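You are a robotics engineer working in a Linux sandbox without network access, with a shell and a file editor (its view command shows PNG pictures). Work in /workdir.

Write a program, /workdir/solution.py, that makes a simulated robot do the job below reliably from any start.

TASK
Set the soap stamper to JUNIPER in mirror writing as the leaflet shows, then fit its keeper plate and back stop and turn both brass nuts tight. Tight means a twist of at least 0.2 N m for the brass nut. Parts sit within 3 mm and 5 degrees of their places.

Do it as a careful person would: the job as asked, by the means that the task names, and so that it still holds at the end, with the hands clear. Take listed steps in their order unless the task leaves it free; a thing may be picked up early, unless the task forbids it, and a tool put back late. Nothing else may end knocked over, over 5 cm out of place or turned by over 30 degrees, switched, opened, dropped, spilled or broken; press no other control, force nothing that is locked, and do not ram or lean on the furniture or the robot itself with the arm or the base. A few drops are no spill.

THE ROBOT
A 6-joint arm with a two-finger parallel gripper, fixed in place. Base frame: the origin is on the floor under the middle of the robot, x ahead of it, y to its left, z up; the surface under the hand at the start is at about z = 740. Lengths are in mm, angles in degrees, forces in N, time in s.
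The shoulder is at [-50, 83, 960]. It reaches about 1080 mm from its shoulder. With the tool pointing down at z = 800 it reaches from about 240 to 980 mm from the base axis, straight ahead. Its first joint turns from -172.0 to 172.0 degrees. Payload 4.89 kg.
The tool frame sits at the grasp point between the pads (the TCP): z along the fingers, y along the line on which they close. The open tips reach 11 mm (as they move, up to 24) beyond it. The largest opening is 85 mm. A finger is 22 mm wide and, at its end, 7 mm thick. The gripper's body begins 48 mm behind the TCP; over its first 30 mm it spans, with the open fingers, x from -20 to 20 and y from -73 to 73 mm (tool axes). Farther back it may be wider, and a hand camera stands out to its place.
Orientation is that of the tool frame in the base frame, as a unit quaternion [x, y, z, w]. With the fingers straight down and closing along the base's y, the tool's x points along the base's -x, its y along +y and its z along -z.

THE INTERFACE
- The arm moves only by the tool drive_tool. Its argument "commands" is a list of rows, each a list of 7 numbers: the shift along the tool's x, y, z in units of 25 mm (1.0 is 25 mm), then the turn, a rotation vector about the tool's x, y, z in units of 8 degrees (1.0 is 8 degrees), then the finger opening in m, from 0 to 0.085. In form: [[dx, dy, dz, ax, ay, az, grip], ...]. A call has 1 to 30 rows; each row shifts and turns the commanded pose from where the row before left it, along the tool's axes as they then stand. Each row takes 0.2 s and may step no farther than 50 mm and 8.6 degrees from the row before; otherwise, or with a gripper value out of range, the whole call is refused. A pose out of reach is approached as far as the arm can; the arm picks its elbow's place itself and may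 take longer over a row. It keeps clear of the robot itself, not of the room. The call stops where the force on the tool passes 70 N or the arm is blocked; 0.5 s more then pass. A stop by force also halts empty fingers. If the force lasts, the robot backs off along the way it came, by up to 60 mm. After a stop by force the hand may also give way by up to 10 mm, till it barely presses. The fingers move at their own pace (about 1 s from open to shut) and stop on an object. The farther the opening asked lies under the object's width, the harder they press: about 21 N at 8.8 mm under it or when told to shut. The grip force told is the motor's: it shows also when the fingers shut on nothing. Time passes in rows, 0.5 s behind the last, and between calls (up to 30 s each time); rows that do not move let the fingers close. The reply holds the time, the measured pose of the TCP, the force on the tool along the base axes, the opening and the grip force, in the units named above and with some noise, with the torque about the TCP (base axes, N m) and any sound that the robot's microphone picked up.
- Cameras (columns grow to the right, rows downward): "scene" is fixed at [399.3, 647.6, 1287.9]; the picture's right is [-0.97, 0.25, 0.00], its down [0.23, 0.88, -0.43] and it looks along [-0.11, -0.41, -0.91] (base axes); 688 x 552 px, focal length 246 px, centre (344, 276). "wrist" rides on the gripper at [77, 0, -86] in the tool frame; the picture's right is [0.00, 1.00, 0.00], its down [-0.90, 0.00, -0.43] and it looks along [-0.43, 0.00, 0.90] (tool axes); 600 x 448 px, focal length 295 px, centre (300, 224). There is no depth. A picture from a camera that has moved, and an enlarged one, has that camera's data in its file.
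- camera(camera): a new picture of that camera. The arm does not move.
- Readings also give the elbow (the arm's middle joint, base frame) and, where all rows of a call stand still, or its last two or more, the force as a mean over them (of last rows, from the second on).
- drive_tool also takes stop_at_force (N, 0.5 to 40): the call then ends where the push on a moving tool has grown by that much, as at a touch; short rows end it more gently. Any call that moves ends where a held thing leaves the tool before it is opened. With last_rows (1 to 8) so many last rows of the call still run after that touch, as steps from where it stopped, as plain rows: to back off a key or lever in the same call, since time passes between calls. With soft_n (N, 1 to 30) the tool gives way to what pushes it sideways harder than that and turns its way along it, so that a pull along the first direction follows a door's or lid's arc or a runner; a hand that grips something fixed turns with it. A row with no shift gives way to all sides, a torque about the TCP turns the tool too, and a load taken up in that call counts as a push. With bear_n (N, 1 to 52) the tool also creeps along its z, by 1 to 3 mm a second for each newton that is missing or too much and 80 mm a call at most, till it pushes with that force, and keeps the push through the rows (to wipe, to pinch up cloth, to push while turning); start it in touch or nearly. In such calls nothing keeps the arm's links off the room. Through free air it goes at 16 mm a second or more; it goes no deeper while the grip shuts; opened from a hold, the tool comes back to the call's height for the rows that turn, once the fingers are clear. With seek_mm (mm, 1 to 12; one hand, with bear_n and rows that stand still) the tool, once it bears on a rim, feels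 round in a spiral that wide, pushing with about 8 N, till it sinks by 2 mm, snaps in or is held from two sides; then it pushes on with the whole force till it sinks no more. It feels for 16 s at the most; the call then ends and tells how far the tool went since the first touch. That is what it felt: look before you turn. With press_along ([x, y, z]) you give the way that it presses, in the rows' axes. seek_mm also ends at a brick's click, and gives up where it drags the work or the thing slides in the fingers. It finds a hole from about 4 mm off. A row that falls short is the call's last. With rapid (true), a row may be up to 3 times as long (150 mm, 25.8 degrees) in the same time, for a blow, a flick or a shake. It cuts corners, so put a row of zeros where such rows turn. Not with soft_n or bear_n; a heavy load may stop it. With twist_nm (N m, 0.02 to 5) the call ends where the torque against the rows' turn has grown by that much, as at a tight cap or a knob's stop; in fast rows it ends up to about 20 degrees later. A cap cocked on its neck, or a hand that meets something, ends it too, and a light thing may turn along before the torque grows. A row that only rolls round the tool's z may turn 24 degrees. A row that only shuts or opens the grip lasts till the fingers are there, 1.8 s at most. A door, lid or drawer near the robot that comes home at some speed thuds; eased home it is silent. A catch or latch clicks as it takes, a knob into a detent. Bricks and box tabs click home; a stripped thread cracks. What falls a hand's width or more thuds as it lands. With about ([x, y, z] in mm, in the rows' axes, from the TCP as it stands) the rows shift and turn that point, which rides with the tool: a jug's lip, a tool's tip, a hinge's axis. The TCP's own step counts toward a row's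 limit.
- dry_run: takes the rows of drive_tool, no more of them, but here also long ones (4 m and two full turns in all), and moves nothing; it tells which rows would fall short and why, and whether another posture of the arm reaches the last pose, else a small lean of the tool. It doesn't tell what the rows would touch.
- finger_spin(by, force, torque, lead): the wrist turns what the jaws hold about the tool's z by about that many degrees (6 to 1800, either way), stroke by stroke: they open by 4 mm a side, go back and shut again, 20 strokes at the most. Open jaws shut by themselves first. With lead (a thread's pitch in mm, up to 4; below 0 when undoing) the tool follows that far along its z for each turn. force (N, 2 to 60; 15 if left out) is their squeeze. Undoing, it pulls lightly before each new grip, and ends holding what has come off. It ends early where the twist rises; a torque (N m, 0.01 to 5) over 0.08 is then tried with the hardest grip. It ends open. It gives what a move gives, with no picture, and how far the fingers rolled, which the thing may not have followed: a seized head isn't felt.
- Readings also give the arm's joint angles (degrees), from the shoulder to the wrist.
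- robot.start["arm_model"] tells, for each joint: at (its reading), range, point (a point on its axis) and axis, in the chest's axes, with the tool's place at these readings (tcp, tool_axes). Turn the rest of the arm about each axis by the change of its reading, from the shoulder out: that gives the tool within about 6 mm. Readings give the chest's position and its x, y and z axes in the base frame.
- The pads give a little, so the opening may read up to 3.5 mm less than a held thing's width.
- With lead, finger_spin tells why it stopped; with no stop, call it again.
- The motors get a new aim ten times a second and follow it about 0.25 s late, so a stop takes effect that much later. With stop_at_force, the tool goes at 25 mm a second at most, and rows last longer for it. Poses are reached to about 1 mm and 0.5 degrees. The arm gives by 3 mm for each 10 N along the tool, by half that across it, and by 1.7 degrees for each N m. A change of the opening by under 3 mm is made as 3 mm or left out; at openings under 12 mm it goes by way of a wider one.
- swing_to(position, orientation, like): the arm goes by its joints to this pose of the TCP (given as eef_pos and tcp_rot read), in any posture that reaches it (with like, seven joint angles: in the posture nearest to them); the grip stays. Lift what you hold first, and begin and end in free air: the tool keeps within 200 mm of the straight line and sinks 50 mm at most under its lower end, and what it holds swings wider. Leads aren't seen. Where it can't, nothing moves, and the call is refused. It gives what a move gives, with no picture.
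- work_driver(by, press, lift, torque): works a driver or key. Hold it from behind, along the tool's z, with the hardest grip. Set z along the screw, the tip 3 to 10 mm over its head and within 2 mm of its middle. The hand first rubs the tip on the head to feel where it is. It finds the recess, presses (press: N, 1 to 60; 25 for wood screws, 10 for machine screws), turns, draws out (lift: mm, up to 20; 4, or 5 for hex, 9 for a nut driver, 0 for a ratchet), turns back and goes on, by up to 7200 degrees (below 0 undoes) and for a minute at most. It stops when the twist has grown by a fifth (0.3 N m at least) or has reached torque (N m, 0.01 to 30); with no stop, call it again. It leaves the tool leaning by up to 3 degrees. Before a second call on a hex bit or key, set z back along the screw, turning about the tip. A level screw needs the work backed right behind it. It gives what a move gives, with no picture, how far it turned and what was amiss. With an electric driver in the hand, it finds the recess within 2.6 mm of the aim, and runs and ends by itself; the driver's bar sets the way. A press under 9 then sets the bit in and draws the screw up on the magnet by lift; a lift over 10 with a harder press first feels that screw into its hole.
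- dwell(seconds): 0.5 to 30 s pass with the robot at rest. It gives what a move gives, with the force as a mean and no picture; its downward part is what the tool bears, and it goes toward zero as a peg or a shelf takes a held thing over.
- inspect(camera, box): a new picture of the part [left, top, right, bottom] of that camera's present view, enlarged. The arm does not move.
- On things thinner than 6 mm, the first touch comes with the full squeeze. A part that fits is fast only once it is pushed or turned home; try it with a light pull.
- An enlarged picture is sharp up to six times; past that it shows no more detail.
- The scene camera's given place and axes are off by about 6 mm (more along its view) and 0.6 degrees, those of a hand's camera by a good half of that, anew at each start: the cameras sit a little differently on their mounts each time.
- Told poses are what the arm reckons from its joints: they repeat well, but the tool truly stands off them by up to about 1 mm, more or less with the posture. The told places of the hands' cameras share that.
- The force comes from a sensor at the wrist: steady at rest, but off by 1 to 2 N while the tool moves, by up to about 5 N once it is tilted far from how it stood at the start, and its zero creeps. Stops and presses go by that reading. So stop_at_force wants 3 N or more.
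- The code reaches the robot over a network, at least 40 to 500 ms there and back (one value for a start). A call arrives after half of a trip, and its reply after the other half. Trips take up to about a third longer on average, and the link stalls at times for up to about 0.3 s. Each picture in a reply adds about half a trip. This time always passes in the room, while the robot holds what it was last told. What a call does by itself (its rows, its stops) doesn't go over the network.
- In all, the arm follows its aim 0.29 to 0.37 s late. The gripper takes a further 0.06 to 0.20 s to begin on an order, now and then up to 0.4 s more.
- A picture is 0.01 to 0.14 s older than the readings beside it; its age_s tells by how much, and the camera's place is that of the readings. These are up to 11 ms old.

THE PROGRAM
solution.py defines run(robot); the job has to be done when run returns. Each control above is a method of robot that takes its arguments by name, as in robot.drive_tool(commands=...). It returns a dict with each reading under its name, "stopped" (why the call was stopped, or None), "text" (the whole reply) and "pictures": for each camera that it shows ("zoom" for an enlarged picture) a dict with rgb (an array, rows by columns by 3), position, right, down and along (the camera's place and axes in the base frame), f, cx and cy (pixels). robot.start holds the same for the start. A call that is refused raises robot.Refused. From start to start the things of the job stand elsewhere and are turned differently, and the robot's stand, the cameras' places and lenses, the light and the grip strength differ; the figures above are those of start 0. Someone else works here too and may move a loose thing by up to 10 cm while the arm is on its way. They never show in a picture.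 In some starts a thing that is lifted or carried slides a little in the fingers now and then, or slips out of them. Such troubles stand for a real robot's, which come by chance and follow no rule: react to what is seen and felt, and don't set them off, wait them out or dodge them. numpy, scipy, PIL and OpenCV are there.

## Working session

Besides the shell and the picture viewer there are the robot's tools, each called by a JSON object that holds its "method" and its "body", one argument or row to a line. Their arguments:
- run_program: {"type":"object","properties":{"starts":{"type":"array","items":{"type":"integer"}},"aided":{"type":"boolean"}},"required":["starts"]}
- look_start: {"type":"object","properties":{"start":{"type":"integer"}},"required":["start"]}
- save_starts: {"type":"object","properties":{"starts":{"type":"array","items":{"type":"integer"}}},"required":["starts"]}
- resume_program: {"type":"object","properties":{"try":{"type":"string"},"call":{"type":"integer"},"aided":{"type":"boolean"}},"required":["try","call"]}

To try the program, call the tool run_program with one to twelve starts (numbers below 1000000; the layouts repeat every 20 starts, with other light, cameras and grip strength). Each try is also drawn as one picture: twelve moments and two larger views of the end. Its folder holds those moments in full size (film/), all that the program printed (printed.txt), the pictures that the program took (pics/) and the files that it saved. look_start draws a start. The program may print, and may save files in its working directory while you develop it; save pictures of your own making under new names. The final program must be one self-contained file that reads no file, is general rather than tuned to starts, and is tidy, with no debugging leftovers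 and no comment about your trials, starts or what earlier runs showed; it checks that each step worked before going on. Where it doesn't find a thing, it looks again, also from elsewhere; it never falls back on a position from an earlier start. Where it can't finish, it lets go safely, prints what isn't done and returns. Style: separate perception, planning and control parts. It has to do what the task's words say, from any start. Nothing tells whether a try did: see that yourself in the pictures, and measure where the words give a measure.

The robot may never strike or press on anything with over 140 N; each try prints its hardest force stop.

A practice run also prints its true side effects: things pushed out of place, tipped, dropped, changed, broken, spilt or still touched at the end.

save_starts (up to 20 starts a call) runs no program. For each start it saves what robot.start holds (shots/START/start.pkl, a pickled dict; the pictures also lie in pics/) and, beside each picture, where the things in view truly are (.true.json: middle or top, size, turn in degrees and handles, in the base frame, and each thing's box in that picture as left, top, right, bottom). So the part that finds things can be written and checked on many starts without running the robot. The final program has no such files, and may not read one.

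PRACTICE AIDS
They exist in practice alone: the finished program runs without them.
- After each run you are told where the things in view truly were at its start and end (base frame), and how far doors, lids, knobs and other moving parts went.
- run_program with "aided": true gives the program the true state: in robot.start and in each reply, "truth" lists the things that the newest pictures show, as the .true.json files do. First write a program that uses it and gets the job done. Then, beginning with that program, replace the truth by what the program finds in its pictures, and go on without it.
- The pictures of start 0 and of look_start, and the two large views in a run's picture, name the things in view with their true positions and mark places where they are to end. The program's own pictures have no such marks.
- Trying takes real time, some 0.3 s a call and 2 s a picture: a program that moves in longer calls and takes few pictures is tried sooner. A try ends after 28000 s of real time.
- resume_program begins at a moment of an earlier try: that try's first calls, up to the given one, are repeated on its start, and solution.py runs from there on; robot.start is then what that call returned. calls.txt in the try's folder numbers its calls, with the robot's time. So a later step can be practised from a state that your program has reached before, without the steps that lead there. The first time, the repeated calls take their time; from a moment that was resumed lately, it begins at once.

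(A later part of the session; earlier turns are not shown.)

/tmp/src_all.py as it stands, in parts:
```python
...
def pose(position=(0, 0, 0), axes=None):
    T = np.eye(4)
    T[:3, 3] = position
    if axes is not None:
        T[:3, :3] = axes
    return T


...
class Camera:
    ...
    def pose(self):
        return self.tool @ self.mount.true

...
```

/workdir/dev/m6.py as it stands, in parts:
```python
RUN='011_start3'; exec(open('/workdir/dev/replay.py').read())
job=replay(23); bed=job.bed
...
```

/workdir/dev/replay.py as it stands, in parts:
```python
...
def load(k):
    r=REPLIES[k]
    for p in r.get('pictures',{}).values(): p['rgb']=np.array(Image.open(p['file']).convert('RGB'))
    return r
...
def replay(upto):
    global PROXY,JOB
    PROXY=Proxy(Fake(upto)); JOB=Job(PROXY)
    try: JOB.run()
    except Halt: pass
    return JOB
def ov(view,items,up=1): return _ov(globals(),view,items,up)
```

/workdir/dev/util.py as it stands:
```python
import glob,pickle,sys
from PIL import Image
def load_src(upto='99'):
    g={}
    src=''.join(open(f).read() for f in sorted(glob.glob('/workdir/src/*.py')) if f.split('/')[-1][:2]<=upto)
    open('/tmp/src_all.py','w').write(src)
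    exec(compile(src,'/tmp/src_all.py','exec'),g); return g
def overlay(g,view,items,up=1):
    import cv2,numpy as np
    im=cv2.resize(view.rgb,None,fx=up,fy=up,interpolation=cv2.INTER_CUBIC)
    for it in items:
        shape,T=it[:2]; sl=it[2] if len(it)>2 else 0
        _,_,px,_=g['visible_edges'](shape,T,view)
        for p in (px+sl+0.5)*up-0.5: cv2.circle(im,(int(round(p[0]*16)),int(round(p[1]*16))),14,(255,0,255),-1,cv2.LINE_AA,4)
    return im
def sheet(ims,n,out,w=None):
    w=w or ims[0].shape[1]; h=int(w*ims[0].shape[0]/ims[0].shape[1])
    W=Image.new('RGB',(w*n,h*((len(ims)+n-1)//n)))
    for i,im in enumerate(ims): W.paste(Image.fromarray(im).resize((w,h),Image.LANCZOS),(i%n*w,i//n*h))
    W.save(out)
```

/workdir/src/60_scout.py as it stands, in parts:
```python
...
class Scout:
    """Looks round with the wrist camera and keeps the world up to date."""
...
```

```bash
cd /workdir && cat src/60_scout.py
```

```text
class Pilot:
    """Takes the arm along planned ways."""

    def __init__(self, arm, planner):
        self.arm, self.planner = arm, planner

    def azimuth_of_base(self, point):
        return heading(self.planner.kinematics.points[0] - point)

    def go(self, goal, opening=None):
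        """Go to a pose; an empty hand takes its new opening once it has risen."""
        arm = self.arm
        load = (arm.load.kind, arm.hold) if arm.load else None
        legs = self.planner.route(arm.pose, arm.joints, goal, max(arm.gap, opening or 0), load, [arm.load])
        if legs is None:
            raise Mishap("there is no free way for the arm")
        for leg in legs:
            rising = len(leg) == 1 < len(legs) and leg[0][2, 3] > arm.pose[2, 3]
            if opening is not None and not rising:
                arm.opening = opening
            arm.move(leg, 25 if arm.load else 40)

    def aim_camera(self, point, distance, azimuth, leans=(0, 15, 30)):
        """Bring the camera to look at a point from about an azimuth; returns whether there was room for that."""
        azimuths = [azimuth + change for change in (0, 20, -20, 45, -45, 75, -75)]
        goal = self.planner.viewpoint(point, distance, azimuths, leans)
        if goal is not None:
            self.go(goal, None if self.arm.load else 85)
        return goal is not None


# =============================================================================
# The job: looking
# =============================================================================

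SMALL = (BLOCK, NUT, STOP)


class Scout:
    """Looks round with the wrist camera and keeps the world up to date."""

    def __init__(self, world, eyes, pilot):
        self.world, self.eyes, self.pilot, self.arm = world, eyes, pilot, pilot.arm
        self.dismissed = []         # places that looked like a thing but were none
        self.last_seen = None       # where the thing lost last used to be

    # -- the first look round -------------------------------------------------

    def overview(self, shifted=0.0):
        """Wide pictures of the whole work place, from high above it."""
        lanes = [-100 + shifted, 230 + shifted, 550 + shifted][::1 if self.arm.pose[1, 3] < 230 else -1]
        views = []
        for x, y in [(470, y) for y in lanes] + [(640, y) for y in lanes[::-1]]:
            self.pilot.go(shift(x, y, self.world.table + 330) @ DOWN, 85)
            views.append(self.eyes.wide())
        return views

    def survey(self):
        """Find the large things, calibrate the camera on the bed, and find the small things round the boards."""
        world, views = self.world, []
        for shifted in (0, -150):
            views += self.overview(shifted)
            world.things = []
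            find_fixtures(world, views)
            if all(world.one(kind) for kind in (BED, PLATE, TYPE_BOARD, FITTINGS_BOARD)):
                break
        if not world.one(BED):
            raise Mishap("the bed is not to be seen")
        self.calibrate()
        for thing in world.things:
            if thing.kind is not BED:
                shown = best_views(views, thing.middle, thing.kind.radius, 3)
                start = lifted(thing.pose, world.table - world.told_table)
                found = fit(thing.kind, start, shown, (9, 5, 2.5, 1), (30, 30, 0.01, 0.01, 0.01, 30), slide=1.0)
                thing.pose, thing.score, thing.sure = found.pose, found.score, found.score > CONFIRMED
        for place in self.round_boards():
            self.look_over(place)

    def calibrate(self):
        """Find the camera's mounting error and the table's height from pictures taken all round the bed."""
        bed, views = self.world.one(BED), []
        for azimuth, lean in ((180, 22), (270, -18), (5, 0), (95, -18), (140, 10)):
            if self.pilot.aim_camera(bed.middle, 270, azimuth, (lean, 0, 15)):
                views.append(self.eyes.close(bed.middle, 125))
        for reach in ((12, 8, 5, 3), (2, 1.2, 0.7, 0.7)):
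            start = lifted(bed.pose, self.world.table - bed.pose[2, 3])
            found = fit(BED, start, views, reach, (30, 30, 0.7, 0.1, 0.1, 30), slide=0.3, mount=self.eyes.mount)
            bed.pose = found.pose
        if found.score < 0.5:
            raise Mishap("the camera could not be calibrated")
        self.world.table = bed.pose[2, 3]

    # -- finding small things -------------------------------------------------

    def round_boards(self):
        """Places to look at so as to see the boards and what lies beside them."""
        boards = [thing.middle for thing in self.world.things if thing.kind in (TYPE_BOARD, FITTINGS_BOARD)]
        places = [middle + (-10, side * 80, 0) for middle in boards for side in (-1, 1)]
        return sorted(places, key=lambda place: place[1])

    def kinds_sought(self):
        return [kind for kind, count in zip(SMALL, (99, 2, 1)) if sum(thing.sure for thing in self.world.all(kind)) < count]

    def look_over(self, place, azimuth=180, effort=0, enough=lambda: False):
        """Look at a place and enter the things round it that are not known yet.

        Effort 1 also searches on the bed and the plate; effort 2 examines every mark that fits nothing.
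        """
        world = self.world
        if not self.pilot.aim_camera(place, 370, azimuth):
            return
        view = self.eyes.wide()
        if not world.one(PLATE) and (patch := red_patch(world, view)) is not None:
            self.examine(patch, [PLATE])
            if enough() or not self.pilot.aim_camera(place, 370, azimuth):
                return
            view = self.eyes.wide()
        busy = view.silhouette([(thing.kind, thing.pose) for thing in world.things if thing.kind in (BED, PLATE)], 2)
        unfitting = []
        for pixel in unexplained_spots(world, view):
            point = view.on_plane(pixel, world.floor(view.on_plane(pixel, world.table + 15)) + 12)
            known = view.silhouette([(thing.kind, thing.pose) for thing in world.things if thing.kind in SMALL], 3)
            column, row = pixel.astype(int)
            if (np.linalg.norm((point - place)[:2]) > 230 or known[row, column] or (busy[row, column] and not effort) or
                    any(np.linalg.norm(point - other) < 12 for other in self.dismissed)):
                continue
            if not self.glance(point, self.kinds_sought()):
                unfitting.append(point)
            if (thing := enough()) and thing.sure:
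                break
        for thing in [thing for thing in world.things if thing.kind in SMALL and not thing.sure]:
            self.make_sure(thing)
        for point in unfitting:
            if effort < 2 or enough() or not self.examine(point, self.kinds_sought()):
                self.dismissed.append(point)

    def enter(self, thing):
        """Add a thing to the world unless it is a known one."""
        others = [other for other in self.world.things if other.kind in SMALL and thing.kind in SMALL]
        if all(other.kind.distance(apply(inverse(other.pose), thing.middle)) > 3 for other in others):
            return self.world.add(thing)
        return None

    def glance(self, point, kinds):
        """Enter what one enlarged picture from here shows at a point; only plainly upright things are then sure."""
        thing = recognise(self.world, point, [self.eyes.close(point, max(55, kinds[-1].radius))], kinds)
        if thing is None:
            return None
        thing.sure = bool(thing.score > 0.72 and thing.tilt < 3 and (thing.letter or thing.kind is NUT))
        return self.enter(thing)

    def examine(self, point, kinds):
        """Look closely from two sides at what lies at a point, in whatever pose, and enter it."""
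        radius, views = max(kind.radius for kind in kinds), []
        for aside in (-45, 45):
            if self.pilot.aim_camera(point, 200 + radius, self.pilot.azimuth_of_base(point) + aside, (8, 20, 32, 0)):
                views.append(self.eyes.close(point, 1.2 * radius + 20))
        thing = recognise(self.world, point, views, kinds, anyhow=True) if len(views) > 1 else None
        if thing is None or thing.score < CONFIRMED:
            return None
        thing.sure = True
        return self.enter(thing)

    def make_sure(self, thing):
        """Replace a doubtful thing by what a close look shows."""
        self.world.forget(thing)
        others = [kind for kind in self.kinds_sought() if kind is not thing.kind]
        if not (self.examine(thing.middle, [thing.kind]) or (others and self.examine(thing.middle, others))):
            self.dismissed.append(thing.middle)

    def lose(self, thing):
        self.world.forget(thing)
        self.last_seen = np.r_[thing.middle[:2], self.world.table]

    def searches(self):
        """Places to look at, with an azimuth and an effort: the likeliest first."""
        if self.last_seen is not None:
            for azimuth, effort in ((180, 1), (110, 1), (250, 2)):
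                self.dismissed = []
                yield self.last_seen, azimuth, effort
        table_map = self.world.map
        grid = [np.r_[place, self.world.table] for place in table_map.points[::55, ::55].reshape(-1, 2)
                if table_map.at(table_map.inland, place) > 0]
        for azimuth, effort in ((180, 1), (130, 2)):
            self.dismissed = []
            for place in self.round_boards() + grid:
                yield place, azimuth, effort

    def find(self, choose):
        """The thing that `choose` picks from the world, looking further and harder until there is one."""
        searches = self.searches()
        while True:
            thing = choose()
            if thing and thing.sure:
                return thing
            if thing:
                self.make_sure(thing)
            elif search_ := next(searches, None):
                self.look_over(*search_, enough=choose)
            else:
                raise Mishap("it is not to be found")

    # -- following what is known ----------------------------------------------

    def track(self, thing):
        """Fit a thing's pose anew in a close picture; it is lost if it is not where it was."""
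        view = self.eyes.close(thing.middle, thing.kind.radius + 12)
        screens = self.world.items([thing], thing.middle, 60)
        found = fit(thing.shape, thing.pose, [view], (3, 1.5, 0.7), RESTING, screens=screens)
        thing.score = found.score
        if found.score < CONFIRMED:
            self.lose(thing)
            raise Mishap(f"the {thing.name} is not where it was")
        thing.pose = found.pose

    def move_bed(self, T):
        bed = self.world.one(BED)
        change = T @ inverse(bed.pose)
        for thing in self.world.things:
            if thing is bed or thing.fitted:
                thing.pose = change @ thing.pose

    def track_bed(self, views):
        """Fit the bed's pose anew; returns whether it is still about where it was."""
        bed = self.world.one(BED)
        level = shift(*bed.pose[:2, 3], self.world.table) @ turn(Z, heading(bed.pose[:3, 0]))
        screens = self.world.items([bed], bed.middle, 0)
        found = fit(BED, level, views, (5, 2.5, 1.2, 0.6), (30, 30, 0.5, 0.15, 0.15, 30), screens=screens, slide=0.05)
        bed.score = found.score
        if found.score > 0.55:
            self.move_bed(found.pose)
        return found.score > 0.55

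    def find_bed(self):
        """Look for the bed round where it was."""
        bed = self.world.one(BED)
        for azimuth in (180, 120, 240):
            if self.pilot.aim_camera(bed.middle, 400, azimuth):
                places = [bed.middle + (x, y, 0) for x in (-55, 55) for y in (-55, 55)]
                found = find_level(BED, places, self.world.table, [self.eyes.wide()])
                if found and found.score > 0.4:
                    self.move_bed(found.pose)
                    if self.track_bed([self.eyes.close(bed.middle, 130)]):
                        return
        raise Mishap("the bed is not to be found")

    def track_load(self, views):
        """Measure how the thing in the hand sits; between the pads it can only slide and pivot."""
        arm, thing = self.arm, self.arm.load
        frame, tip = arm.pose[:3, :3], (0, 0, fingertip(arm.gap) - 5)
        steady = best = fit(thing.shape, thing.pose, views, (2, 1, 0.6), (3, 1, 0.3, 0.3, 1, 0.5), frame, slide=0.05)
        for dx, dz, angle in itertools.product((-3, 0, 3), (0, 4), (-10, 0, 10)):
            start = arm.pose @ shift(dx, 0, dz) @ turn(Y, angle, tip) @ arm.hold
            found = fit(thing.shape, start, views, (2.5, 1.2, 0.6), (5, 0.6, 5, 0.3, 15, 0.5), frame, slide=0.05)
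            if found.evidence > max(best.evidence, 1.15 * steady.evidence + 3):
                best = found
        self.load_score = best.score, steady.score, best.evidence, steady.evidence
        if best.score < 0.45:
            raise Mishap(f"the {thing.name} does not sit in the hand as it should")
        thing.pose, arm.hold = best.pose, inverse(arm.pose) @ best.pose
```

```bash
cd /workdir && cat src/70_job.py; cat dev/debug.py; cat dev/l.sh; cat build.sh; cat dev/replay.py
```

```text
# =============================================================================
# The job: doing
# =============================================================================

# Each part's seat: its pose in the bed's frame. Seen from the front, the word runs from the right.
BLOCK_SEATS = [shift(POCKET_END - (slot + 0.5) * BLOCK_WIDTH, 0, BED_TOP) for slot in range(len(WORD))]
PLATE_SEAT = shift(z=FRAME_TOP)
STOP_SEAT = shift(0, STOP_Y, BED_TOP - PEG_LENGTH)
NUT_SEATS = [shift(side * STUD_X, 0, FRAME_TOP + PLATE_THICKNESS) for side in (1, -1)]


class Job:
    """The steps of the task."""

    def __init__(self, robot):
        self.world = World(table=740.0)
        self.arm = Arm(robot)
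        self.eyes = Eyes(robot, self.arm)
        self.planner = Planner(self.world, Kinematics(robot.start), self.eyes.mount)
        self.pilot = Pilot(self.arm, self.planner)
        self.scout = Scout(self.world, self.eyes, self.pilot)

    @property
    def bed(self):
        return self.world.one(BED)

    def loose(self, kind, letter=None):
        """The likeliest thing of a kind that is not fitted yet; a lying block with its letter unread may be any."""
        things = [thing for thing in self.world.all(kind) if not thing.fitted and
                  (thing.letter == letter or (thing.letter is None and (thing.tilt > 45 or not thing.sure)))]
        return max(things, key=lambda thing: (thing.letter == letter, thing.score), default=None)

    # -- taking and setting down ----------------------------------------------

    def reach_for(self, thing, grasp):
        """Bring the open fingers down round a thing; returns the pose at which they should be."""
        arm = self.arm
        for _ in range(3):
            planned = thing.pose @ grasp.tool
            self.pilot.go(planned @ shift(z=-HOVER), grasp.opening)
            self.scout.track(thing)
            goal = thing.pose @ grasp.tool
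            if gap_between(planned, goal)[0] < 4:
                break
        arm.move([goal @ shift(z=-38)])
        arm.move([goal @ shift(z=-22)], step=8)
        if arm.feel(goal, 7, step=4) > 3:
            self.scout.lose(thing)
            raise Mishap(f"the fingers met something at the {thing.name}")
        return goal

    def take(self, thing, T, grasp):
        """Grasp and lift a thing, given the twin pose that the grasp is meant for."""
        arm = self.arm
        thing.pose = T
        goal = self.reach_for(thing, grasp)
        arm.fingers(grasp.width - 12)
        if not -4.5 < arm.gap - grasp.width < 2.5:
            arm.fingers(grasp.opening)
            self.scout.lose(thing)
            raise Mishap(f"the fingers missed the {thing.name}")
        missed = (inverse(arm.pose) @ goal)[:3, 3] * (1, 0, 1)
        arm.load, arm.hold, arm.width = thing, shift(*missed) @ inverse(grasp.tool), arm.gap
        thing.fitted = False
        arm.move([lifted(arm.pose, 18)], step=6)

    def let_go(self):
        """Open the fingers and draw them back along their length."""
        arm = self.arm
        arm.load = None
        arm.fingers(arm.gap + 12)
        arm.move([arm.pose @ shift(z=-HOVER)], step=15)

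    def set_down(self, T):
        """Put what the hand holds on the mat at a pose, and see how it has come to rest."""
        arm, thing = self.arm, self.arm.load
        self.pilot.go(lifted(T, 30) @ inverse(arm.hold))
        arm.move([lifted(T, 14) @ inverse(arm.hold)], step=8)
        arm.feel(lifted(T, -4) @ inverse(arm.hold), 3)
        self.let_go()
        self.scout.lose(thing)
        self.scout.glance(apply(T, thing.kind.middle), [thing.kind])

    def turn_up(self, thing):
        """Move a thing to the open mat, and on the way turn it as far upright as one grasp can."""
        plan = self.planner.turning(thing)
        if plan is None:
            thing.sure = False
            raise Mishap(f"the {thing.name} cannot be reached")
        T, grasp, goal = plan
        self.take(thing, T, grasp)
        self.set_down(goal)

    # -- putting parts in place -----------------------------------------------

    def tool_for(self, seat, up=0.0):
        """The tool's pose that brings the thing in the hand to a seat on the bed, or so far above it."""
        return lifted(self.bed.pose @ seat, up) @ inverse(self.arm.hold)

    def height_over(self, seat):
        return self.arm.pose[2, 3] - self.tool_for(seat)[2, 3]

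    def line_up(self, seat, height):
        """Hold the part over its seat and measure it and the bed from there."""
        arm, thing = self.arm, self.arm.load
        for _ in range(4):
            self.pilot.go(self.tool_for(seat, height))
            views = [self.eyes.wide(), self.eyes.close(thing.middle - (0, 0, 10), min(thing.kind.radius, 50) + 22)]
            self.scout.track_load(views if thing.kind is PLATE else views[1:])
            if not self.scout.track_bed(views):
                self.scout.find_bed()
                continue
            distance, angle = gap_between(arm.pose, self.tool_for(seat, height))
            if distance < 5 and angle < 4:
                arm.move([self.tool_for(seat, height - 1)], step=5)
                return
        raise Mishap(f"the {thing.name} could not be lined up")

    def lower(self, seat, heights, force):
        """Lower the part towards a seat step by step; returns how far above the seat it is then.

        The steps do not turn the tool: the wrist's joints stick, and would jump.
        """
        arm = self.arm
        for height in heights:
            for _ in range(2):
                way = lifted(self.bed.pose @ seat, height)[:3, 3] - arm.load.pose[:3, 3]
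                if arm.feel(shift(*way) @ arm.pose, force) < 1.5 or self.height_over(seat) < 1:
                    break
            if self.height_over(seat) > max(height, 0) + 2:
                break
        return self.height_over(seat)

    def insert(self, seat, rim, force):
        """Put the part into a seat whose opening lies `rim` above it, feeling for the way where it catches."""
        if self.lower(seat, (rim + 4, rim + 1.5, -1.5), force) > 1.5:
            self.arm.seek(force + 2, 2.5)
        if self.height_over(seat) > 2:
            raise Mishap(f"the {self.arm.load.name} did not go in")

    def leave(self, thing, seat):
        """Let go of a part on its seat, draw back and see how it sits."""
        self.let_go()
        local = inverse(self.bed.pose) @ thing.pose
        thing.pose = self.bed.pose @ shift(*local[:2, 3], seat[2, 3]) @ turn(Z, heading(local[:3, 0]))
        thing.fitted = True
        self.scout.track_bed([self.eyes.wide()])
        self.scout.track(thing)

    def put_block(self, seat):
        """Lower a block a little apart from the one before it, then slide it up to that one."""
        arm, block = self.arm, self.arm.load
        room = seat[0, 3] - BLOCK_WIDTH / 2 + POCKET_END
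        apart, entry = shift(x=-2.3) @ seat, shift(x=-min(2.3, room / 2)) @ seat
        self.line_up(apart, BLOCK_TOP + 4)
        self.lower(apart, [NECK_TOP - 3], 6)
        self.insert(entry, FRAME_TOP - BED_TOP, 7)
        if room > BLOCK_WIDTH:
            arm.feel(shift(*self.bed.pose[:3, 0] * 3.5) @ lifted(arm.pose, 0.8), 4, step=1)
        self.leave(block, seat)

    def put_plate(self, seat):
        plate = self.arm.load
        self.line_up(seat, STUD_TOP - FRAME_TOP + 9)
        self.insert(seat, STUD_TOP - FRAME_TOP, 6)
        self.leave(plate, seat)

    def put_stop(self, seat):
        stop = self.arm.load
        self.line_up(seat, PEG_LENGTH + 14)
        self.insert(seat, PEG_LENGTH, 8)
        self.leave(stop, seat)

    def put_nut(self, seat):
        arm, nut = self.arm, self.arm.load
        facing = self.pilot.azimuth_of_base(apply(self.bed.pose, seat[:3, 3]))
        seat = seat @ turn(Z, facing - heading((self.bed.pose @ seat @ inverse(arm.hold))[:3, 0]))
        thread = STUD_TOP - seat[2, 3]
        self.line_up(seat, thread + 12)
        self.lower(seat, (thread + 4, thread + 1.5, thread - 4), 4)
        hold = arm.hold
        for _ in range(4):
            arm.spin(1800)
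            print("nut at", self.height_over(seat))
            if self.height_over(seat) < 1:
                break
        nut.pose = arm.pose @ hold
        self.leave(nut, seat)

    def tighten(self, nut):
        facing = self.pilot.azimuth_of_base(nut.middle)
        grasp = fitting_grasps(NUT)[0]
        nut.pose = nut.pose @ turn(Z, facing - heading((nut.pose @ grasp.tool)[:3, 0]))
        self.reach_for(nut, grasp)
        self.arm.spin(720, torque=0.3)
        self.let_go()

    def install(self, kind, letter, seat, put):
        """Find a part, stand it up where need be, and put it in its place."""
        for _ in range(12):
            try:
                thing = self.scout.find(lambda: self.loose(kind, letter))
                if burdens := self.planner.burdens(thing):
                    self.turn_up(burdens[0])
                    continue
                plan = self.planner.fitting(thing, self.bed.pose @ seat) if thing.letter == letter else None
                if plan is None:
                    self.turn_up(thing)
                    continue
                self.take(thing, *plan)
                put(seat)
                return thing
            except Mishap as mishap:
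                print("Trying again:", mishap)
                self.recover(mishap)
        raise Mishap(f"the {kind.name} is not in place")

    def recover(self, mishap):
        """Get the hand empty and clear after a mishap."""
        arm = self.arm
        if isinstance(mishap, Slipped):
            self.scout.lose(arm.load)
            arm.load = None
        arm.move([lifted(arm.pose, 35)], step=12)
        if arm.load:
            goal = self.planner.placing(arm.load, Grasp(inverse(arm.hold), arm.width), Z, arm.load.middle)
            self.set_down(goal)

    def run(self):
        self.scout.survey()
        for letter, seat in zip(WORD, BLOCK_SEATS):
            self.install(BLOCK, letter, seat, self.put_block)
        self.install(PLATE, None, PLATE_SEAT, self.put_plate)
        nuts = [self.install(NUT, None, seat, self.put_nut) for seat in NUT_SEATS]
        self.install(STOP, None, STOP_SEAT, self.put_stop)
        for nut in nuts:
            self.tighten(nut)


def run(robot):
    Job(robot).run()


# ---- development aids (not part of the final program) ----
import time, traceback, pickle
np.set_printoptions(precision=2, suppress=True, linewidth=200)
TRUTH = {}
class Proxy:
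    def __init__(self, robot):
        self._r, self.start, self.Refused, self.n = robot, robot.start, robot.Refused, 0
        self.log = []
        self.take(robot.start)
    def take(self, rep):
        self.log.append({k: ({n: {a: b for a, b in p.items() if a != 'rgb'} for n, p in v.items()} if k == 'pictures' else v) for k, v in rep.items()})
        for t in rep.get('truth') or []:
            key = t['name']
            if 'nut' in key:
                key = min((k for k in TRUTH if 'nut' in k and np.linalg.norm(np.subtract(TRUTH[k]['centre'], t['centre'])) < 20), default=None) or key + str(len(TRUTH))
            TRUTH[key] = t
    def __getattr__(self, name):
        def call(**kw):
            rep = getattr(self._r, name)(**kw); self.n += 1; self.take(rep)
            if name == 'drive_tool' and (rep['stopped'] or set(kw) - {'commands'}) or name in ('finger_spin',):
                opts = {k: v for k, v in kw.items() if k != 'commands'}
                say(f"    {name} {opts} stop={(rep['stopped'] or '')[11:45]} F={rep['force']} Tz={rep['wrist_torque'][2]} p={rep['eef_pos']} gap={rep['finger_gap']}")
                if name == 'finger_spin' or 'seek_mm' in kw or 'twist_nm' in kw: say('      ' + ' | '.join(l for l in rep['text'].split('\n') if not any(l.startswith(k) for k in ('t:', 'eef_pos', 'tcp_rot', 'force', 'wrist_t', 'finger_gap', 'gripper_f', 'joint', 'elbow', 'chest')))[:400])
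            return rep
        return call
PROXY = None
LOG = open('log.txt', 'w')
def say(*a): print(f'[{PROXY.n}]', *a, file=LOG, flush=True)
_print = print
def print(*a, **k):
    _print(*a, **k)
    if 'file' not in k: _print('>>>', f'[{PROXY.n}]', *a, file=LOG, flush=True)
def versus(thing):
    if not TRUTH or thing is None: return ''
    t = min((t for t in TRUTH.values() if 'yaw' in t), key=lambda t: np.linalg.norm(np.subtract(t['centre'], thing.middle)))
    return f"~{t['name'][:9]} d={thing.middle - t['centre']} tilt {t['tilt']} dyaw {(heading(thing.pose[:3, 0]) - t['yaw'] + 180) % 360 - 180:.1f}"
def describe(thing):
    return None if thing is None else f"{thing.name} {thing.middle.round(1)} tilt {thing.tilt:.0f} s{thing.score:.2f} {versus(thing)}"
def wrap(cls, name, after=None, before=None):
    f = getattr(cls, name)
    def g(self, *a, **k):
        if before: before(self, *a, **k)
        r = f(self, *a, **k)
        if after: after(self, r, *a, **k)
        return r
    setattr(cls, name, g)
def in_bed(world, T):
    L = inverse(world.one(BED).pose) @ T
    return f"{L[:3, 3]} r{np.degrees(rotvec_of(L)).round(1)}"
wrap(Scout, 'calibrate', lambda s, r: say('mount', s.eyes.mount.error[:3, 3], np.degrees(rotvec_of(s.eyes.mount.error)), 'bed', s.world.one(BED).pose[:3, 3], versus(s.world.one(BED))))
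wrap(Scout, 'survey', lambda s, r: [say('  ', describe(t), 'sure' * bool(t.sure)) for t in s.world.things if t.kind not in SMALL] and say('dismissed', len(s.dismissed)))
wrap(Scout, 'examine', lambda s, r, p, *a, **k: say('examine', p.round(0), '->', describe(r)))
wrap(Scout, 'glance', lambda s, r, p, *a, **k: r and say('  glance', describe(r), 'sure' * r.sure))
wrap(Scout, 'look_over', before=lambda s, p, *a, **k: say('look_over', p.round(0), a))
wrap(Scout, 'track', lambda s, r, t: say('  track', describe(t), in_bed(s.world, t.pose) if t.fitted else ''))
wrap(Scout, 'lose', lambda s, r, t: say('  lose', describe(t)))
wrap(Scout, 'track_bed', lambda s, r, v: say('  bed', r, s.world.one(BED).pose[:3, 3], f"{heading(s.world.one(BED).pose[:3, 0]):.2f} s{s.world.one(BED).score:.2f}"))
def _tl(s, *a): s._h = s.arm.hold
def _tl2(s, r, *a):
    D = s.arm.hold @ inverse(s._h)
    say('  load', apply(s.arm.hold, s.arm.load.kind.middle) - apply(s._h, s.arm.load.kind.middle), np.degrees(rotvec_of(D)).round(1), np.array(s.load_score))
wrap(Scout, 'track_load', _tl2, _tl)
wrap(Job, 'take', lambda s, r, t, T, g: say('  took; gap', s.arm.gap), lambda s, t, T, g: say('TAKE', describe(t), f"lean {angle_between((T @ g.tool)[:3, 2], -Z):.0f} w{g.width} o{g.opening} cpu {time.process_time():.0f}"))
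wrap(Job, 'set_down', before=lambda s, T: say('SET', T[:3, 3].round(0), f"lean {angle_between((T @ inverse(s.arm.hold))[:3, 2], -Z):.0f}"))
def _feel(s, r, *a, **k):
    if s.load and JOB.bed and np.linalg.norm(s.load.middle - JOB.bed.middle) < 130: say('    at', in_bed(JOB.world, s.load.pose))
wrap(Arm, 'feel', _feel); wrap(Arm, 'seek', _feel)
def run(robot):
    global PROXY, JOB
    PROXY = Proxy(robot); JOB = Job(PROXY)
    try:
        JOB.run()
    except BaseException:
        print(''.join(traceback.format_exc().splitlines(True)[-5:])); say(traceback.format_exc())
    pickle.dump(PROXY.log, open('replies.pkl', 'wb'))
    say('end; cpu', round(time.process_time()))
#!/bin/bash
# compact log view: l.sh RUN [from] [to]
awk -v a=${2:-0} -v b=${3:-99999} '{ if (match($0,/\[[0-9]+\]/)) n=substr($0,RSTART+1,RLENGTH-2)+0; if (n>=a && n<=b) print }' /workdir/runs/$1/log.txt | sed -e "s/drive_tool {'stop_at_force': \([0-9]*\)}/feel\1/" -e 's/: the force on the tool ch[a-z ]*//' -e 's/  */ /g' -e 's/ Tz=[-0-9.]* p=.*gap=/ gap=/' | grep -v 'feel[57] stop= ' | cut -c1-${W:-150}
#!/bin/bash
cd /workdir
if [ "$1" = final ]; then cat src/*.py > solution.py; else cat src/*.py dev/debug.py > solution.py; fi
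python3 -m py_compile solution.py && wc -l solution.py
"""exec this with RUN set; gives the source's names, and replay(upto) that runs the job on recorded replies."""
import sys,os,glob,pickle; sys.path.insert(0,'/workdir/dev')
from PIL import Image
from util import overlay as _ov, sheet
os.makedirs('/tmp/replay',exist_ok=True); os.chdir('/tmp/replay')
_src=open(f'/workdir/runs/{RUN}/solution.py').read() if globals().get('OLD') else ''.join(open(f).read() for f in sorted(glob.glob('/workdir/src/*.py'))+['/workdir/dev/debug.py'])
open('/tmp/src_all.py','w').write(_src); exec(compile(_src,'/tmp/src_all.py','exec'))
os.chdir('/workdir')
REPLIES=pickle.load(open(f'runs/{RUN}/replies.pkl','rb'))
_files=sorted(glob.glob(f'runs/{RUN}/pics/*.png'))
for _r in REPLIES:
    for _n,_p in sorted(_r.get('pictures',{}).items()): _p['file']=_files.pop(0)
def load(k):
    r=REPLIES[k]
    for p in r.get('pictures',{}).values(): p['rgb']=np.array(Image.open(p['file']).convert('RGB'))
    return r
def pic(k): return next(iter(load(k)['pictures'].values()))
class Halt(BaseException): pass
class Fake:
    Refused=RuntimeError
    def __init__(s,upto): s.start=load(0); s.k=0; s.upto=upto
    def __getattr__(s,name):
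        def call(**kw):
            s.k+=1
            if s.k>s.upto or s.k>=len(REPLIES): raise Halt
            return load(s.k)
        return call
def replay(upto):
    global PROXY,JOB
    PROXY=Proxy(Fake(upto)); JOB=Job(PROXY)
    try: JOB.run()
    except Halt: pass
    return JOB
def ov(view,items,up=1): return _ov(globals(),view,items,up)
```

```bash
cd /workdir && W=170 dev/l.sh 013_start18 | head -150
```

```text
[23] mount [-0.33 -1.93 7.35] [0.01 0.11 0.02] bed [621.39 223.62 740.19] ~stamp bed d=[ 0.37 -0.37 0.19] tilt 0 dyaw -0.1
[23] look_over [ 641. -130. 751.] ()
[27] glance nut [697.9 31. 758.7] tilt 0 s0.88 ~brass nut d=[-1.09 0.02 0.7 ] tilt 0 dyaw 97.2 sure
[28] glance nut [ 625.8 -191.6 749.7] tilt 0 s0.91 ~brass nut d=[-0.21 -0.59 0.7 ] tilt 0 dyaw 70.2 sure
[29] glance block [593.9 -26.1 778.3] tilt 106 s0.51 ~keeper pl d=[-16.13 23.95 14.26] tilt 0 dyaw 0.6 
[30] glance back stop [688.9 -50.4 776.1] tilt 0 s0.90 ~back stop d=[-1.12 -0.44 0.11] tilt 0 dyaw -179.7 
[34] glance back stop [ 622.4 -143.3 756. ] tilt 90 s0.50 ~brass nut d=[-3.61 47.69 6.99] tilt 0 dyaw 63.3 
[40] examine [594. -26. 778.] -> None
[44] examine [594. -26. 778.] -> None
[48] examine [689. -50. 776.] -> back stop [690.9 -50.3 775.2] tilt 1 s0.83 ~back stop d=[ 0.93 -0.32 -0.78] tilt 0 dyaw -179.6
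[52] examine [ 622. -143. 756.] -> None
[56] examine [ 622. -143. 756.] -> None
[56] look_over [641. 30. 751.] ()
[59] look_over [640. 411. 745.] ()
[62] glance block A [615. 398.2 762.7] tilt 0 s0.87 ~letter a d=[ 0.04 0.19 -0.3 ] tilt 0 dyaw 0.5 sure
[63] glance block T [684.9 490.4 762.8] tilt 0 s0.87 ~letter t d=[-0.08 0.38 -0.25] tilt 0 dyaw 0.5 sure
[64] glance block L [614.5 536.2 762.7] tilt 0 s0.90 ~letter l d=[-0.53 0.18 -0.29] tilt 0 dyaw 0.0 sure
[65] glance block E [685.1 444.3 762.7] tilt 0 s0.84 ~letter e d=[ 0.13 0.29 -0.28] tilt 0 dyaw 0.0 sure
[66] glance block R [684.4 550.6 762.7] tilt 0 s0.88 ~letter r d=[-0.57 0.63 -0.28] tilt 0 dyaw 0.1 sure
[67] glance block N [658.2 387.3 762.7] tilt 0 s0.90 ~letter n d=[ 0.16 0.28 -0.32] tilt 0 dyaw -179.9 sure
[68] glance block P [564.7 445. 753.7] tilt 0 s0.86 ~letter p d=[-0.27 -0.01 -0.3 ] tilt 0 dyaw 0.1 sure
[69] glance block U [652.1 604.3 762.7] tilt 0 s0.80 ~letter u d=[-0.91 0.33 -0.28] tilt 0 dyaw 0.9 sure
[71] glance block J [695.3 597.6 762.7] tilt 0 s0.86 ~letter j d=[-0.69 0.64 -0.32] tilt 0 dyaw -1.0 sure
[75] look_over [640. 571. 745.] ()
[78] glance block I [605.8 666.7 753.7] tilt 0 s0.87 ~letter i d=[-0.23 -0.29 -0.29] tilt 0 dyaw -179.8 sure
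[89] leaflet [918.9 243.1 839.6] tilt 63 s0.93 ~soap stam d=[ 39.86 -3.89 -33.44] tilt 0 dyaw 0.2 sure
[89] bed [621.4 223.6 762.2] tilt 0 s0.00 ~stamp bed d=[ 0.37 -0.37 0.19] tilt 0 dyaw -0.1 
[89] keeper plate [610.8 -50.4 764. ] tilt 0 s0.85 ~keeper pl d=[ 0.84 -0.36 0.03] tilt 0 dyaw -180.0 sure
[89] type board [649.7 490.6 744.8] tilt 0 s0.94 ~type boar d=[-0.27 0.63 0.78] tilt 0 dyaw 0.2 sure
[89] fittings board [650.6 -49.9 750.6] tilt 0 s0.68 ~fittings d=[0.59 0.08 0.62] tilt 0 dyaw 0.2 sure
[89] dismissed 25
[89] TAKE block J [695.3 597.6 762.7] tilt 0 s0.86 ~letter j d=[-0.69 0.64 -0.32] tilt 0 dyaw -1.0 lean 0 w18.0 o34.0 cpu 43
[91] track block J [695.4 596.5 762.8] tilt 0 s0.88 ~letter j d=[-0.57 -0.46 -0.19] tilt 0 dyaw 0.7 
[96] took; gap 18.0
[101] load [ 0.87 -0.76 -0.11] [ 0.1 1. -0.1] [ 0.88 0.88 74.23 74.23]
[101] bed True [621.69 223.36 740.29] 120.96 s0.87
[103] feel6 stop= F=[0.7, -0.7, 0.3] gap=18.0
[103] at [40.74 1.11 35.67] r[ 0.1 -0.1 -0.2]
[104] at [41.07 -0.48 32.47] r[ 0.1 -0.1 -0.2]
[105] at [41.1 -0.61 29.87] r[ 0.1 -0.1 -0.2]
[106] at [40.41 0.18 14.17] r[ 0.1 -0.1 -0.2]
[107] feel4 stop= F=[1.2, -2.3, 2.1] gap=18.0
[107] at [43.49 0.34 14.36] r[ 0.1 -0. -0.2]
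[110] bed True [621.53 223.44 740.24] 120.96 s0.91
[111] track block J [599. 260. 767.8] tilt 0 s0.87 ~letter j d=[ 0.02 -0.04 -0.18] tilt 0 dyaw 0.1 [42.89 0.52 14.09] r[0. 0. 0.1]
[111] TAKE block U [652.1 604.3 762.7] tilt 0 s0.80 ~letter u d=[-0.91 0.33 -0.28] tilt 0 dyaw 0.9 lean 0 w18.0 o34.0 cpu 44
[113] track block U [653. 604.2 762.8] tilt 0 s0.91 ~letter u d=[ 0.02 0.2 -0.17] tilt 0 dyaw 0.1 
[118] took; gap 18.0
[123] load [-0.51 -0.74 -0.15] [ 0. 0.8 -0.1] [ 0.83 0.83 74.53 74.53]
[123] bed True [621.22 223.39 740.16] 120.97 s0.84
[125] feel6 stop= F=[0.7, -0.6, 0.1] gap=18.0
[125] at [26.72 -0.2 35.88] r[-0.5 -0.4 -0.2]
[126] at [27.13 -0.09 31.98] r[-0.5 -0.4 -0.2]
[127] at [26.1 0.53 29.18] r[-0.5 -0.4 -0.2]
[128] at [26.96 0.02 14.48] r[-0.5 -0.4 -0.2]
[129] feel4 stop= F=[2.2, -3.3, 3.1] gap=18.0
[129] at [29.45 0.12 14.27] r[-0.4 -0.2 -0.2]
[132] bed True [621.54 223.5 740.26] 121.01 s0.92
[133] track block U [606.2 247.8 767.8] tilt 0 s0.90 ~letter u d=[ 0.23 -0.22 -0.17] tilt 0 dyaw 0.3 [28.69 0.62 14.08] r[0. 0. 0.3]
[133] TAKE block N [658.2 387.3 762.7] tilt 0 s0.90 ~letter n d=[ 0.16 0.28 -0.32] tilt 0 dyaw -179.9 lean 0 w18.0 o34.0 cpu 44
[135] track block N [658.1 387. 762.8] tilt 0 s0.94 ~letter n d=[ 0.11 0.02 -0.22] tilt 0 dyaw 0.4 
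[140] took; gap 18.0
[145] load [-0.42 -0.83 -0.09] [ 0. 1. -0.1] [ 0.84 0.84 76.46 76.46]
[145] bed True [621.4 223.46 740.35] 120.96 s0.88
[147] feel6 stop= F=[1.0, -0.3, 0.0] gap=18.0
[147] at [12.96 0.04 35.57] r[-0. -0.1 -0.2]
[148] at [12.24 -0.57 31.87] r[-0. -0.1 -0.2]
[149] at [13.03 0.94 29.37] r[-0. -0.1 -0.2]
[150] at [13.26 -0.19 13.99] r[ 0.1 -0.3 -0.2]
[151] feel4 stop= F=[-0.3, -4.4, 2.7] gap=18.0
[151] at [15.42 -0.2 14.07] r[ 0.1 -0.1 -0.2]
[154] bed True [621.18 223.68 740.09] 121.01 s0.92
[155] track block N [614.1 236.4 767.6] tilt 0 s0.89 ~letter n d=[ 0.07 -0.57 -0.41] tilt 0 dyaw -0.1 [14.58 -0.48 14. ] r[-0. 0. -0.1]
[155] TAKE block I [605.8 666.7 753.7] tilt 0 s0.87 ~letter i d=[-0.23 -0.29 -0.29] tilt 0 dyaw -179.8 lean 0 w18.0 o34.0 cpu 45
[157] track block I [605.7 666.5 753.8] tilt 0 s0.89 ~letter i d=[-0.31 -0.49 -0.23] tilt 0 dyaw 179.8 
[162] took; gap 18.0
[167] load [-0.16 -0.81 -0.15] [ 0. 1. -0.] [ 0.9 0.9 79.1 79.1]
[167] bed True [621.35 223.73 740.29] 120.96 s0.88
[169] feel6 stop= F=[0.7, -0.6, 0.5] gap=18.0
[169] at [-1.45 -0.02 36.44] r[ 0.2 0.1 -0.1]
[170] at [-1.5 -0.1 31.14] r[ 0.2 0.1 -0.1]
[171] at [-0.25 -0.74 30.54] r[ 0.2 0.1 -0.1]
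[172] at [-1.78 0.41 29.14] r[ 0.2 0.1 -0.1]
[173] at [-0.88 0.15 14.15] r[ 0.1 -0.1 -0.1]
[174] feel4 stop=row 4F=[1.5, -1.5, 0.5] gap=18.0
[174] at [ 0.97 -0.06 14.24] r[ 0.2 0.1 -0.1]
[177] bed True [621.31 223.72 740.19] 121.01 s0.90
[178] track block I [621.4 224.4 767.7] tilt 0 s0.90 ~letter i d=[ 0.36 -0.65 -0.32] tilt 0 dyaw -179.9 [ 0.5 -0.38 13.98] r[ 0. -0. 0.1]
[178] TAKE block P [564.7 445. 753.7] tilt 0 s0.86 ~letter p d=[-0.27 -0.01 -0.3 ] tilt 0 dyaw 0.1 lean 0 w18.0 o34.0 cpu 45
[180] track block P [565.4 444.9 753.8] tilt 0 s0.86 ~letter p d=[ 0.36 -0.1 -0.2 ] tilt 0 dyaw -0.2 
[185] took; gap 18.0
[190] load [ 1.92 -0.23 -2.54] [ 0. -0.6 -0.1] [ 0.8 0.76 61.61 47.94]
[190] bed True [621.38 223.43 740.34] 120.89 s0.88
[192] feel6 stop= F=[1.2, -1.2, 0.6] gap=18.0
[192] at [-15.08 0.35 36.29] r[ 0.1 -0.5 -0.1]
[193] at [-15.66 -0.23 31.49] r[ 0.1 -0.5 -0.1]
[194] at [-14.46 -0.95 29.49] r[ 0.1 -0.5 -0.1]
[195] feel7 stop=row 9F=[1.4, -0.1, 1.0] gap=18.0
[195] at [-15.81 0.1 16.49] r[ 0.1 -0.5 -0.1]
[196] feel7 stop=row 3F=[1.5, -0.1, 0.9] gap=18.0
[196] at [-15.72 0.05 16.49] r[ 0.1 -0.5 -0.1]
[197] drive_tool {'bear_n': 9, 'seek_mm': 2.5, 'press_along': [-0.0027274872324003097, -0.0007478594024323429, 0.9999960007518589]} stop=row 10: it sank and bears again, 
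[197] mean force: [0.6, -0.39, 7.61] | the tool went since the first touch: [0.4, -0.8, 0.0] | stopped in row 10: it sank and bears again, or is held from two sides; the 
[197] at [-16.28 -0.14 16.43] r[ 0.1 -1.3 -0.6]
>>> [197] Trying again: the block P did not go in
[198] SET [438. 168. 740.] lean 1
[203] feel3 stop=row 9F=[1.4, -0.5, 1.1] gap=18.0
[205] lose block P [438.3 167.6 756.1] tilt 0 s0.86 ~letter p d=[-0.69 -1.35 2.11] tilt 0 dyaw 0.3
[206] glance block P [439.4 168.1 753.8] tilt 0 s0.91 ~letter p d=[ 0.39 -0.9 -0.17] tilt 0 dyaw -0.2 sure
[206] TAKE block P [439.4 168.1 753.8] tilt 0 s0.91 ~letter p d=[ 0.39 -0.9 -0.17] tilt 0 dyaw -0.2 lean 0 w18.0 o34.0 cpu 46
[208] track block P [439.7 168.2 754. ] tilt 0 s0.92 ~letter p d=[ 0.7 -0.84 -0. ] tilt 0 dyaw 0.4 
[213] took; gap 18.0
[218] load [ 1.76 -0.22 -2.18] [ 0. -0.4 -0.1] [ 0.79 0.77 61.09 49.22]
[218] bed True [621.37 223.67 740.33] 120.87 s0.86
[220] feel6 stop= F=[0.8, -0.6, 0.2] gap=18.0
[220] at [-14.9 -0.69 36.53] r[ 0. -0.2 -0.1]
[221] at [-15.62 -0.14 32.23] r[ 0. -0.2 -0.1]
[222] at [-14.96 0.75 29.13] r[ 0. -0.2 -0.1]
[223] feel7 stop=row 9F=[1.3, -0.8, 0.8] gap=18.0
[223] at [-15.32 0.15 16.53] r[ 0. -0.2 -0.1]
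[224] feel7 stop=row 3F=[1.5, -1.2, 0.6] gap=18.0
[224] at [-15.37 0.07 16.53] r[ 0. -0.2 -0.1]
[225] drive_tool {'bear_n': 9, 'seek_mm': 2.5, 'press_along': [-0.004465147156893035, 0.00024195378682671602, 0.9999900019096356]} stop= F=[2.6, 2.4, 6.7] gap=18.0
[225] mean force: [-0.09, -0.9, 7.99] | the tool went since the first touch: [3.2, -4.4, -0.3]
[225] at [-20.57 0.44 16.07] r[ 1.4 -0.8 -1.9]
>>> [225] Trying again: the block P did not go in
[226] SET [438. 168. 740.] lean 0
[231] feel3 stop=row 9F=[0.5, -1.2, 1.1] gap=18.0
[233] lose block P [437.7 168.3 756.4] tilt 0 s0.92 ~letter p d=[-1.29 -0.7 2.37] tilt 0 dyaw -0.0
[234] glance block P [439.1 168.6 753.8] tilt 0 s0.89 ~letter p d=[ 0.08 -0.41 -0.18] tilt 0 dyaw -0.4 sure
[234] TAKE block P [439.1 168.6 753.8] tilt 0 s0.89 ~letter p d=[ 0.08 -0.41 -0.18] tilt 0 dyaw -0.4 lean 0 w18.0 o34.0 cpu 48
[236] track block P [438.8 168.9 754. ] tilt 0 s0.92 ~letter p d=[-0.15 -0.13 -0.02] tilt 0 dyaw 0.2 
[241] took; gap 18.0
[246] load [ 1.61 -0.19 -2.9 ] [ 0. -1.1 -0. ] [ 0.83 0.78 64.62 49.95]
[246] bed True [621.25 223.53 740.42] 120.77 s0.87
[248] feel6 stop= F=[0.3, -1.0, 0.2] gap=18.0
[248] at [-15.34 0.61 36.02] r[-0.1 -0.3 0.3]
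[249] at [-15.37 -0.41 31.71] r[-0.1 -0.3 0.3]
[250] at [-14.82 0.31 30.02] r[-0.1 -0.3 0.3]
[251] feel7 stop=row 9F=[1.0, -1.2, 0.6] gap=18.0
[251] at [-15.19 -0.12 17.22] r[-0.1 -0.4 0.3]
[252] feel7 stop=row 3F=[1.6, -1.1, 0.6] gap=18.0
[252] at [-15.35 -0.13 17.3 ] r[ 0.2 -0. 0.3]
[253] drive_tool {'bear_n': 9, 'seek_mm': 2.5, 'press_along': [-0.019842572647998533, -0.002570405899922327, 0.9997998126246167]} stop=row 10: it sank and bears again, o 
[253] mean force: [1.16, -2.01, 8.18] | the tool went since the first touch: [0.9, 0.4, -0.2] | stopped in row 10: it sank and bears again, or is held from two sides; the
[253] at [-14.91 -0.98 16.92] r[ 0.3 -0.3 0.2]
>>> [253] Trying again: the block P did not go in
[254] SET [438. 168. 740.] lean 1
[259] feel3 stop=row 8F=[0.6, -1.6, 1.3] gap=18.0
[261] lose block P [438.2 168.2 756.6] tilt 0 s0.92 ~letter p d=[-1.8 -0.75 2.62] tilt 0 dyaw 0.0
```

```bash
cd /workdir && cat dev/util.py | head -40; cat > dev/t1.py <<'EOF'
RUN='013_start18'
exec(open('/workdir/dev/replay.py').read())
import copy
saved={}
_orig=Scout.track_load
def spy(self,views):
    saved.setdefault('l',[]).append((views[0],self.arm.load.shape,self.arm.load.pose.copy()))
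    _orig(self,views)
    saved['l'][-1]+=(self.arm.load.pose.copy(),)
Scout.track_load=spy
job=replay(191)
ims=[]
for v,s,a,b in saved['l'][-2:]:
    ims+= [ov(v,[(s,a)]),ov(v,[(s,b)])]
sheet(ims,2).save('/tmp/a.png')
EOF
python3 dev/t1.py
```

```text
import glob,pickle,sys
from PIL import Image
def load_src(upto='99'):
    g={}
    src=''.join(open(f).read() for f in sorted(glob.glob('/workdir/src/*.py')) if f.split('/')[-1][:2]<=upto)
    open('/tmp/src_all.py','w').write(src)
    exec(compile(src,'/tmp/src_all.py','exec'),g); return g
def overlay(g,view,items,up=1):
    import cv2,numpy as np
    im=cv2.resize(view.rgb,None,fx=up,fy=up,interpolation=cv2.INTER_CUBIC)
    for it in items:
        shape,T=it[:2]; sl=it[2] if len(it)>2 else 0
        _,_,px,_=g['visible_edges'](shape,T,view)
        for p in (px+sl+0.5)*up-0.5: cv2.circle(im,(int(round(p[0]*16)),int(round(p[1]*16))),14,(255,0,255),-1,cv2.LINE_AA,4)
    return im
def sheet(ims,n,out,w=None):
    w=w or ims[0].shape[1]; h=int(w*ims[0].shape[0]/ims[0].shape[1])
    W=Image.new('RGB',(w*n,h*((len(ims)+n-1)//n)))
    for i,im in enumerate(ims): W.paste(Image.fromarray(im).resize((w,h),Image.LANCZOS),(i%n*w,i//n*h))
    W.save(out)Traceback (most recent call last):
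  File "/workdir/dev/t1.py", line 15, in <module>
    sheet(ims,2).save('/tmp/a.png')
    ~~~~~^^^^^^^
TypeError: sheet() missing 1 required positional argument: 'out'
```

```bash
cd /workdir && sed -i "s|sheet(ims,2).save('/tmp/a.png')|sheet(ims,2,'/tmp/a.png')|" dev/t1.py && python3 dev/t1.py
```

```text
(no output)
```

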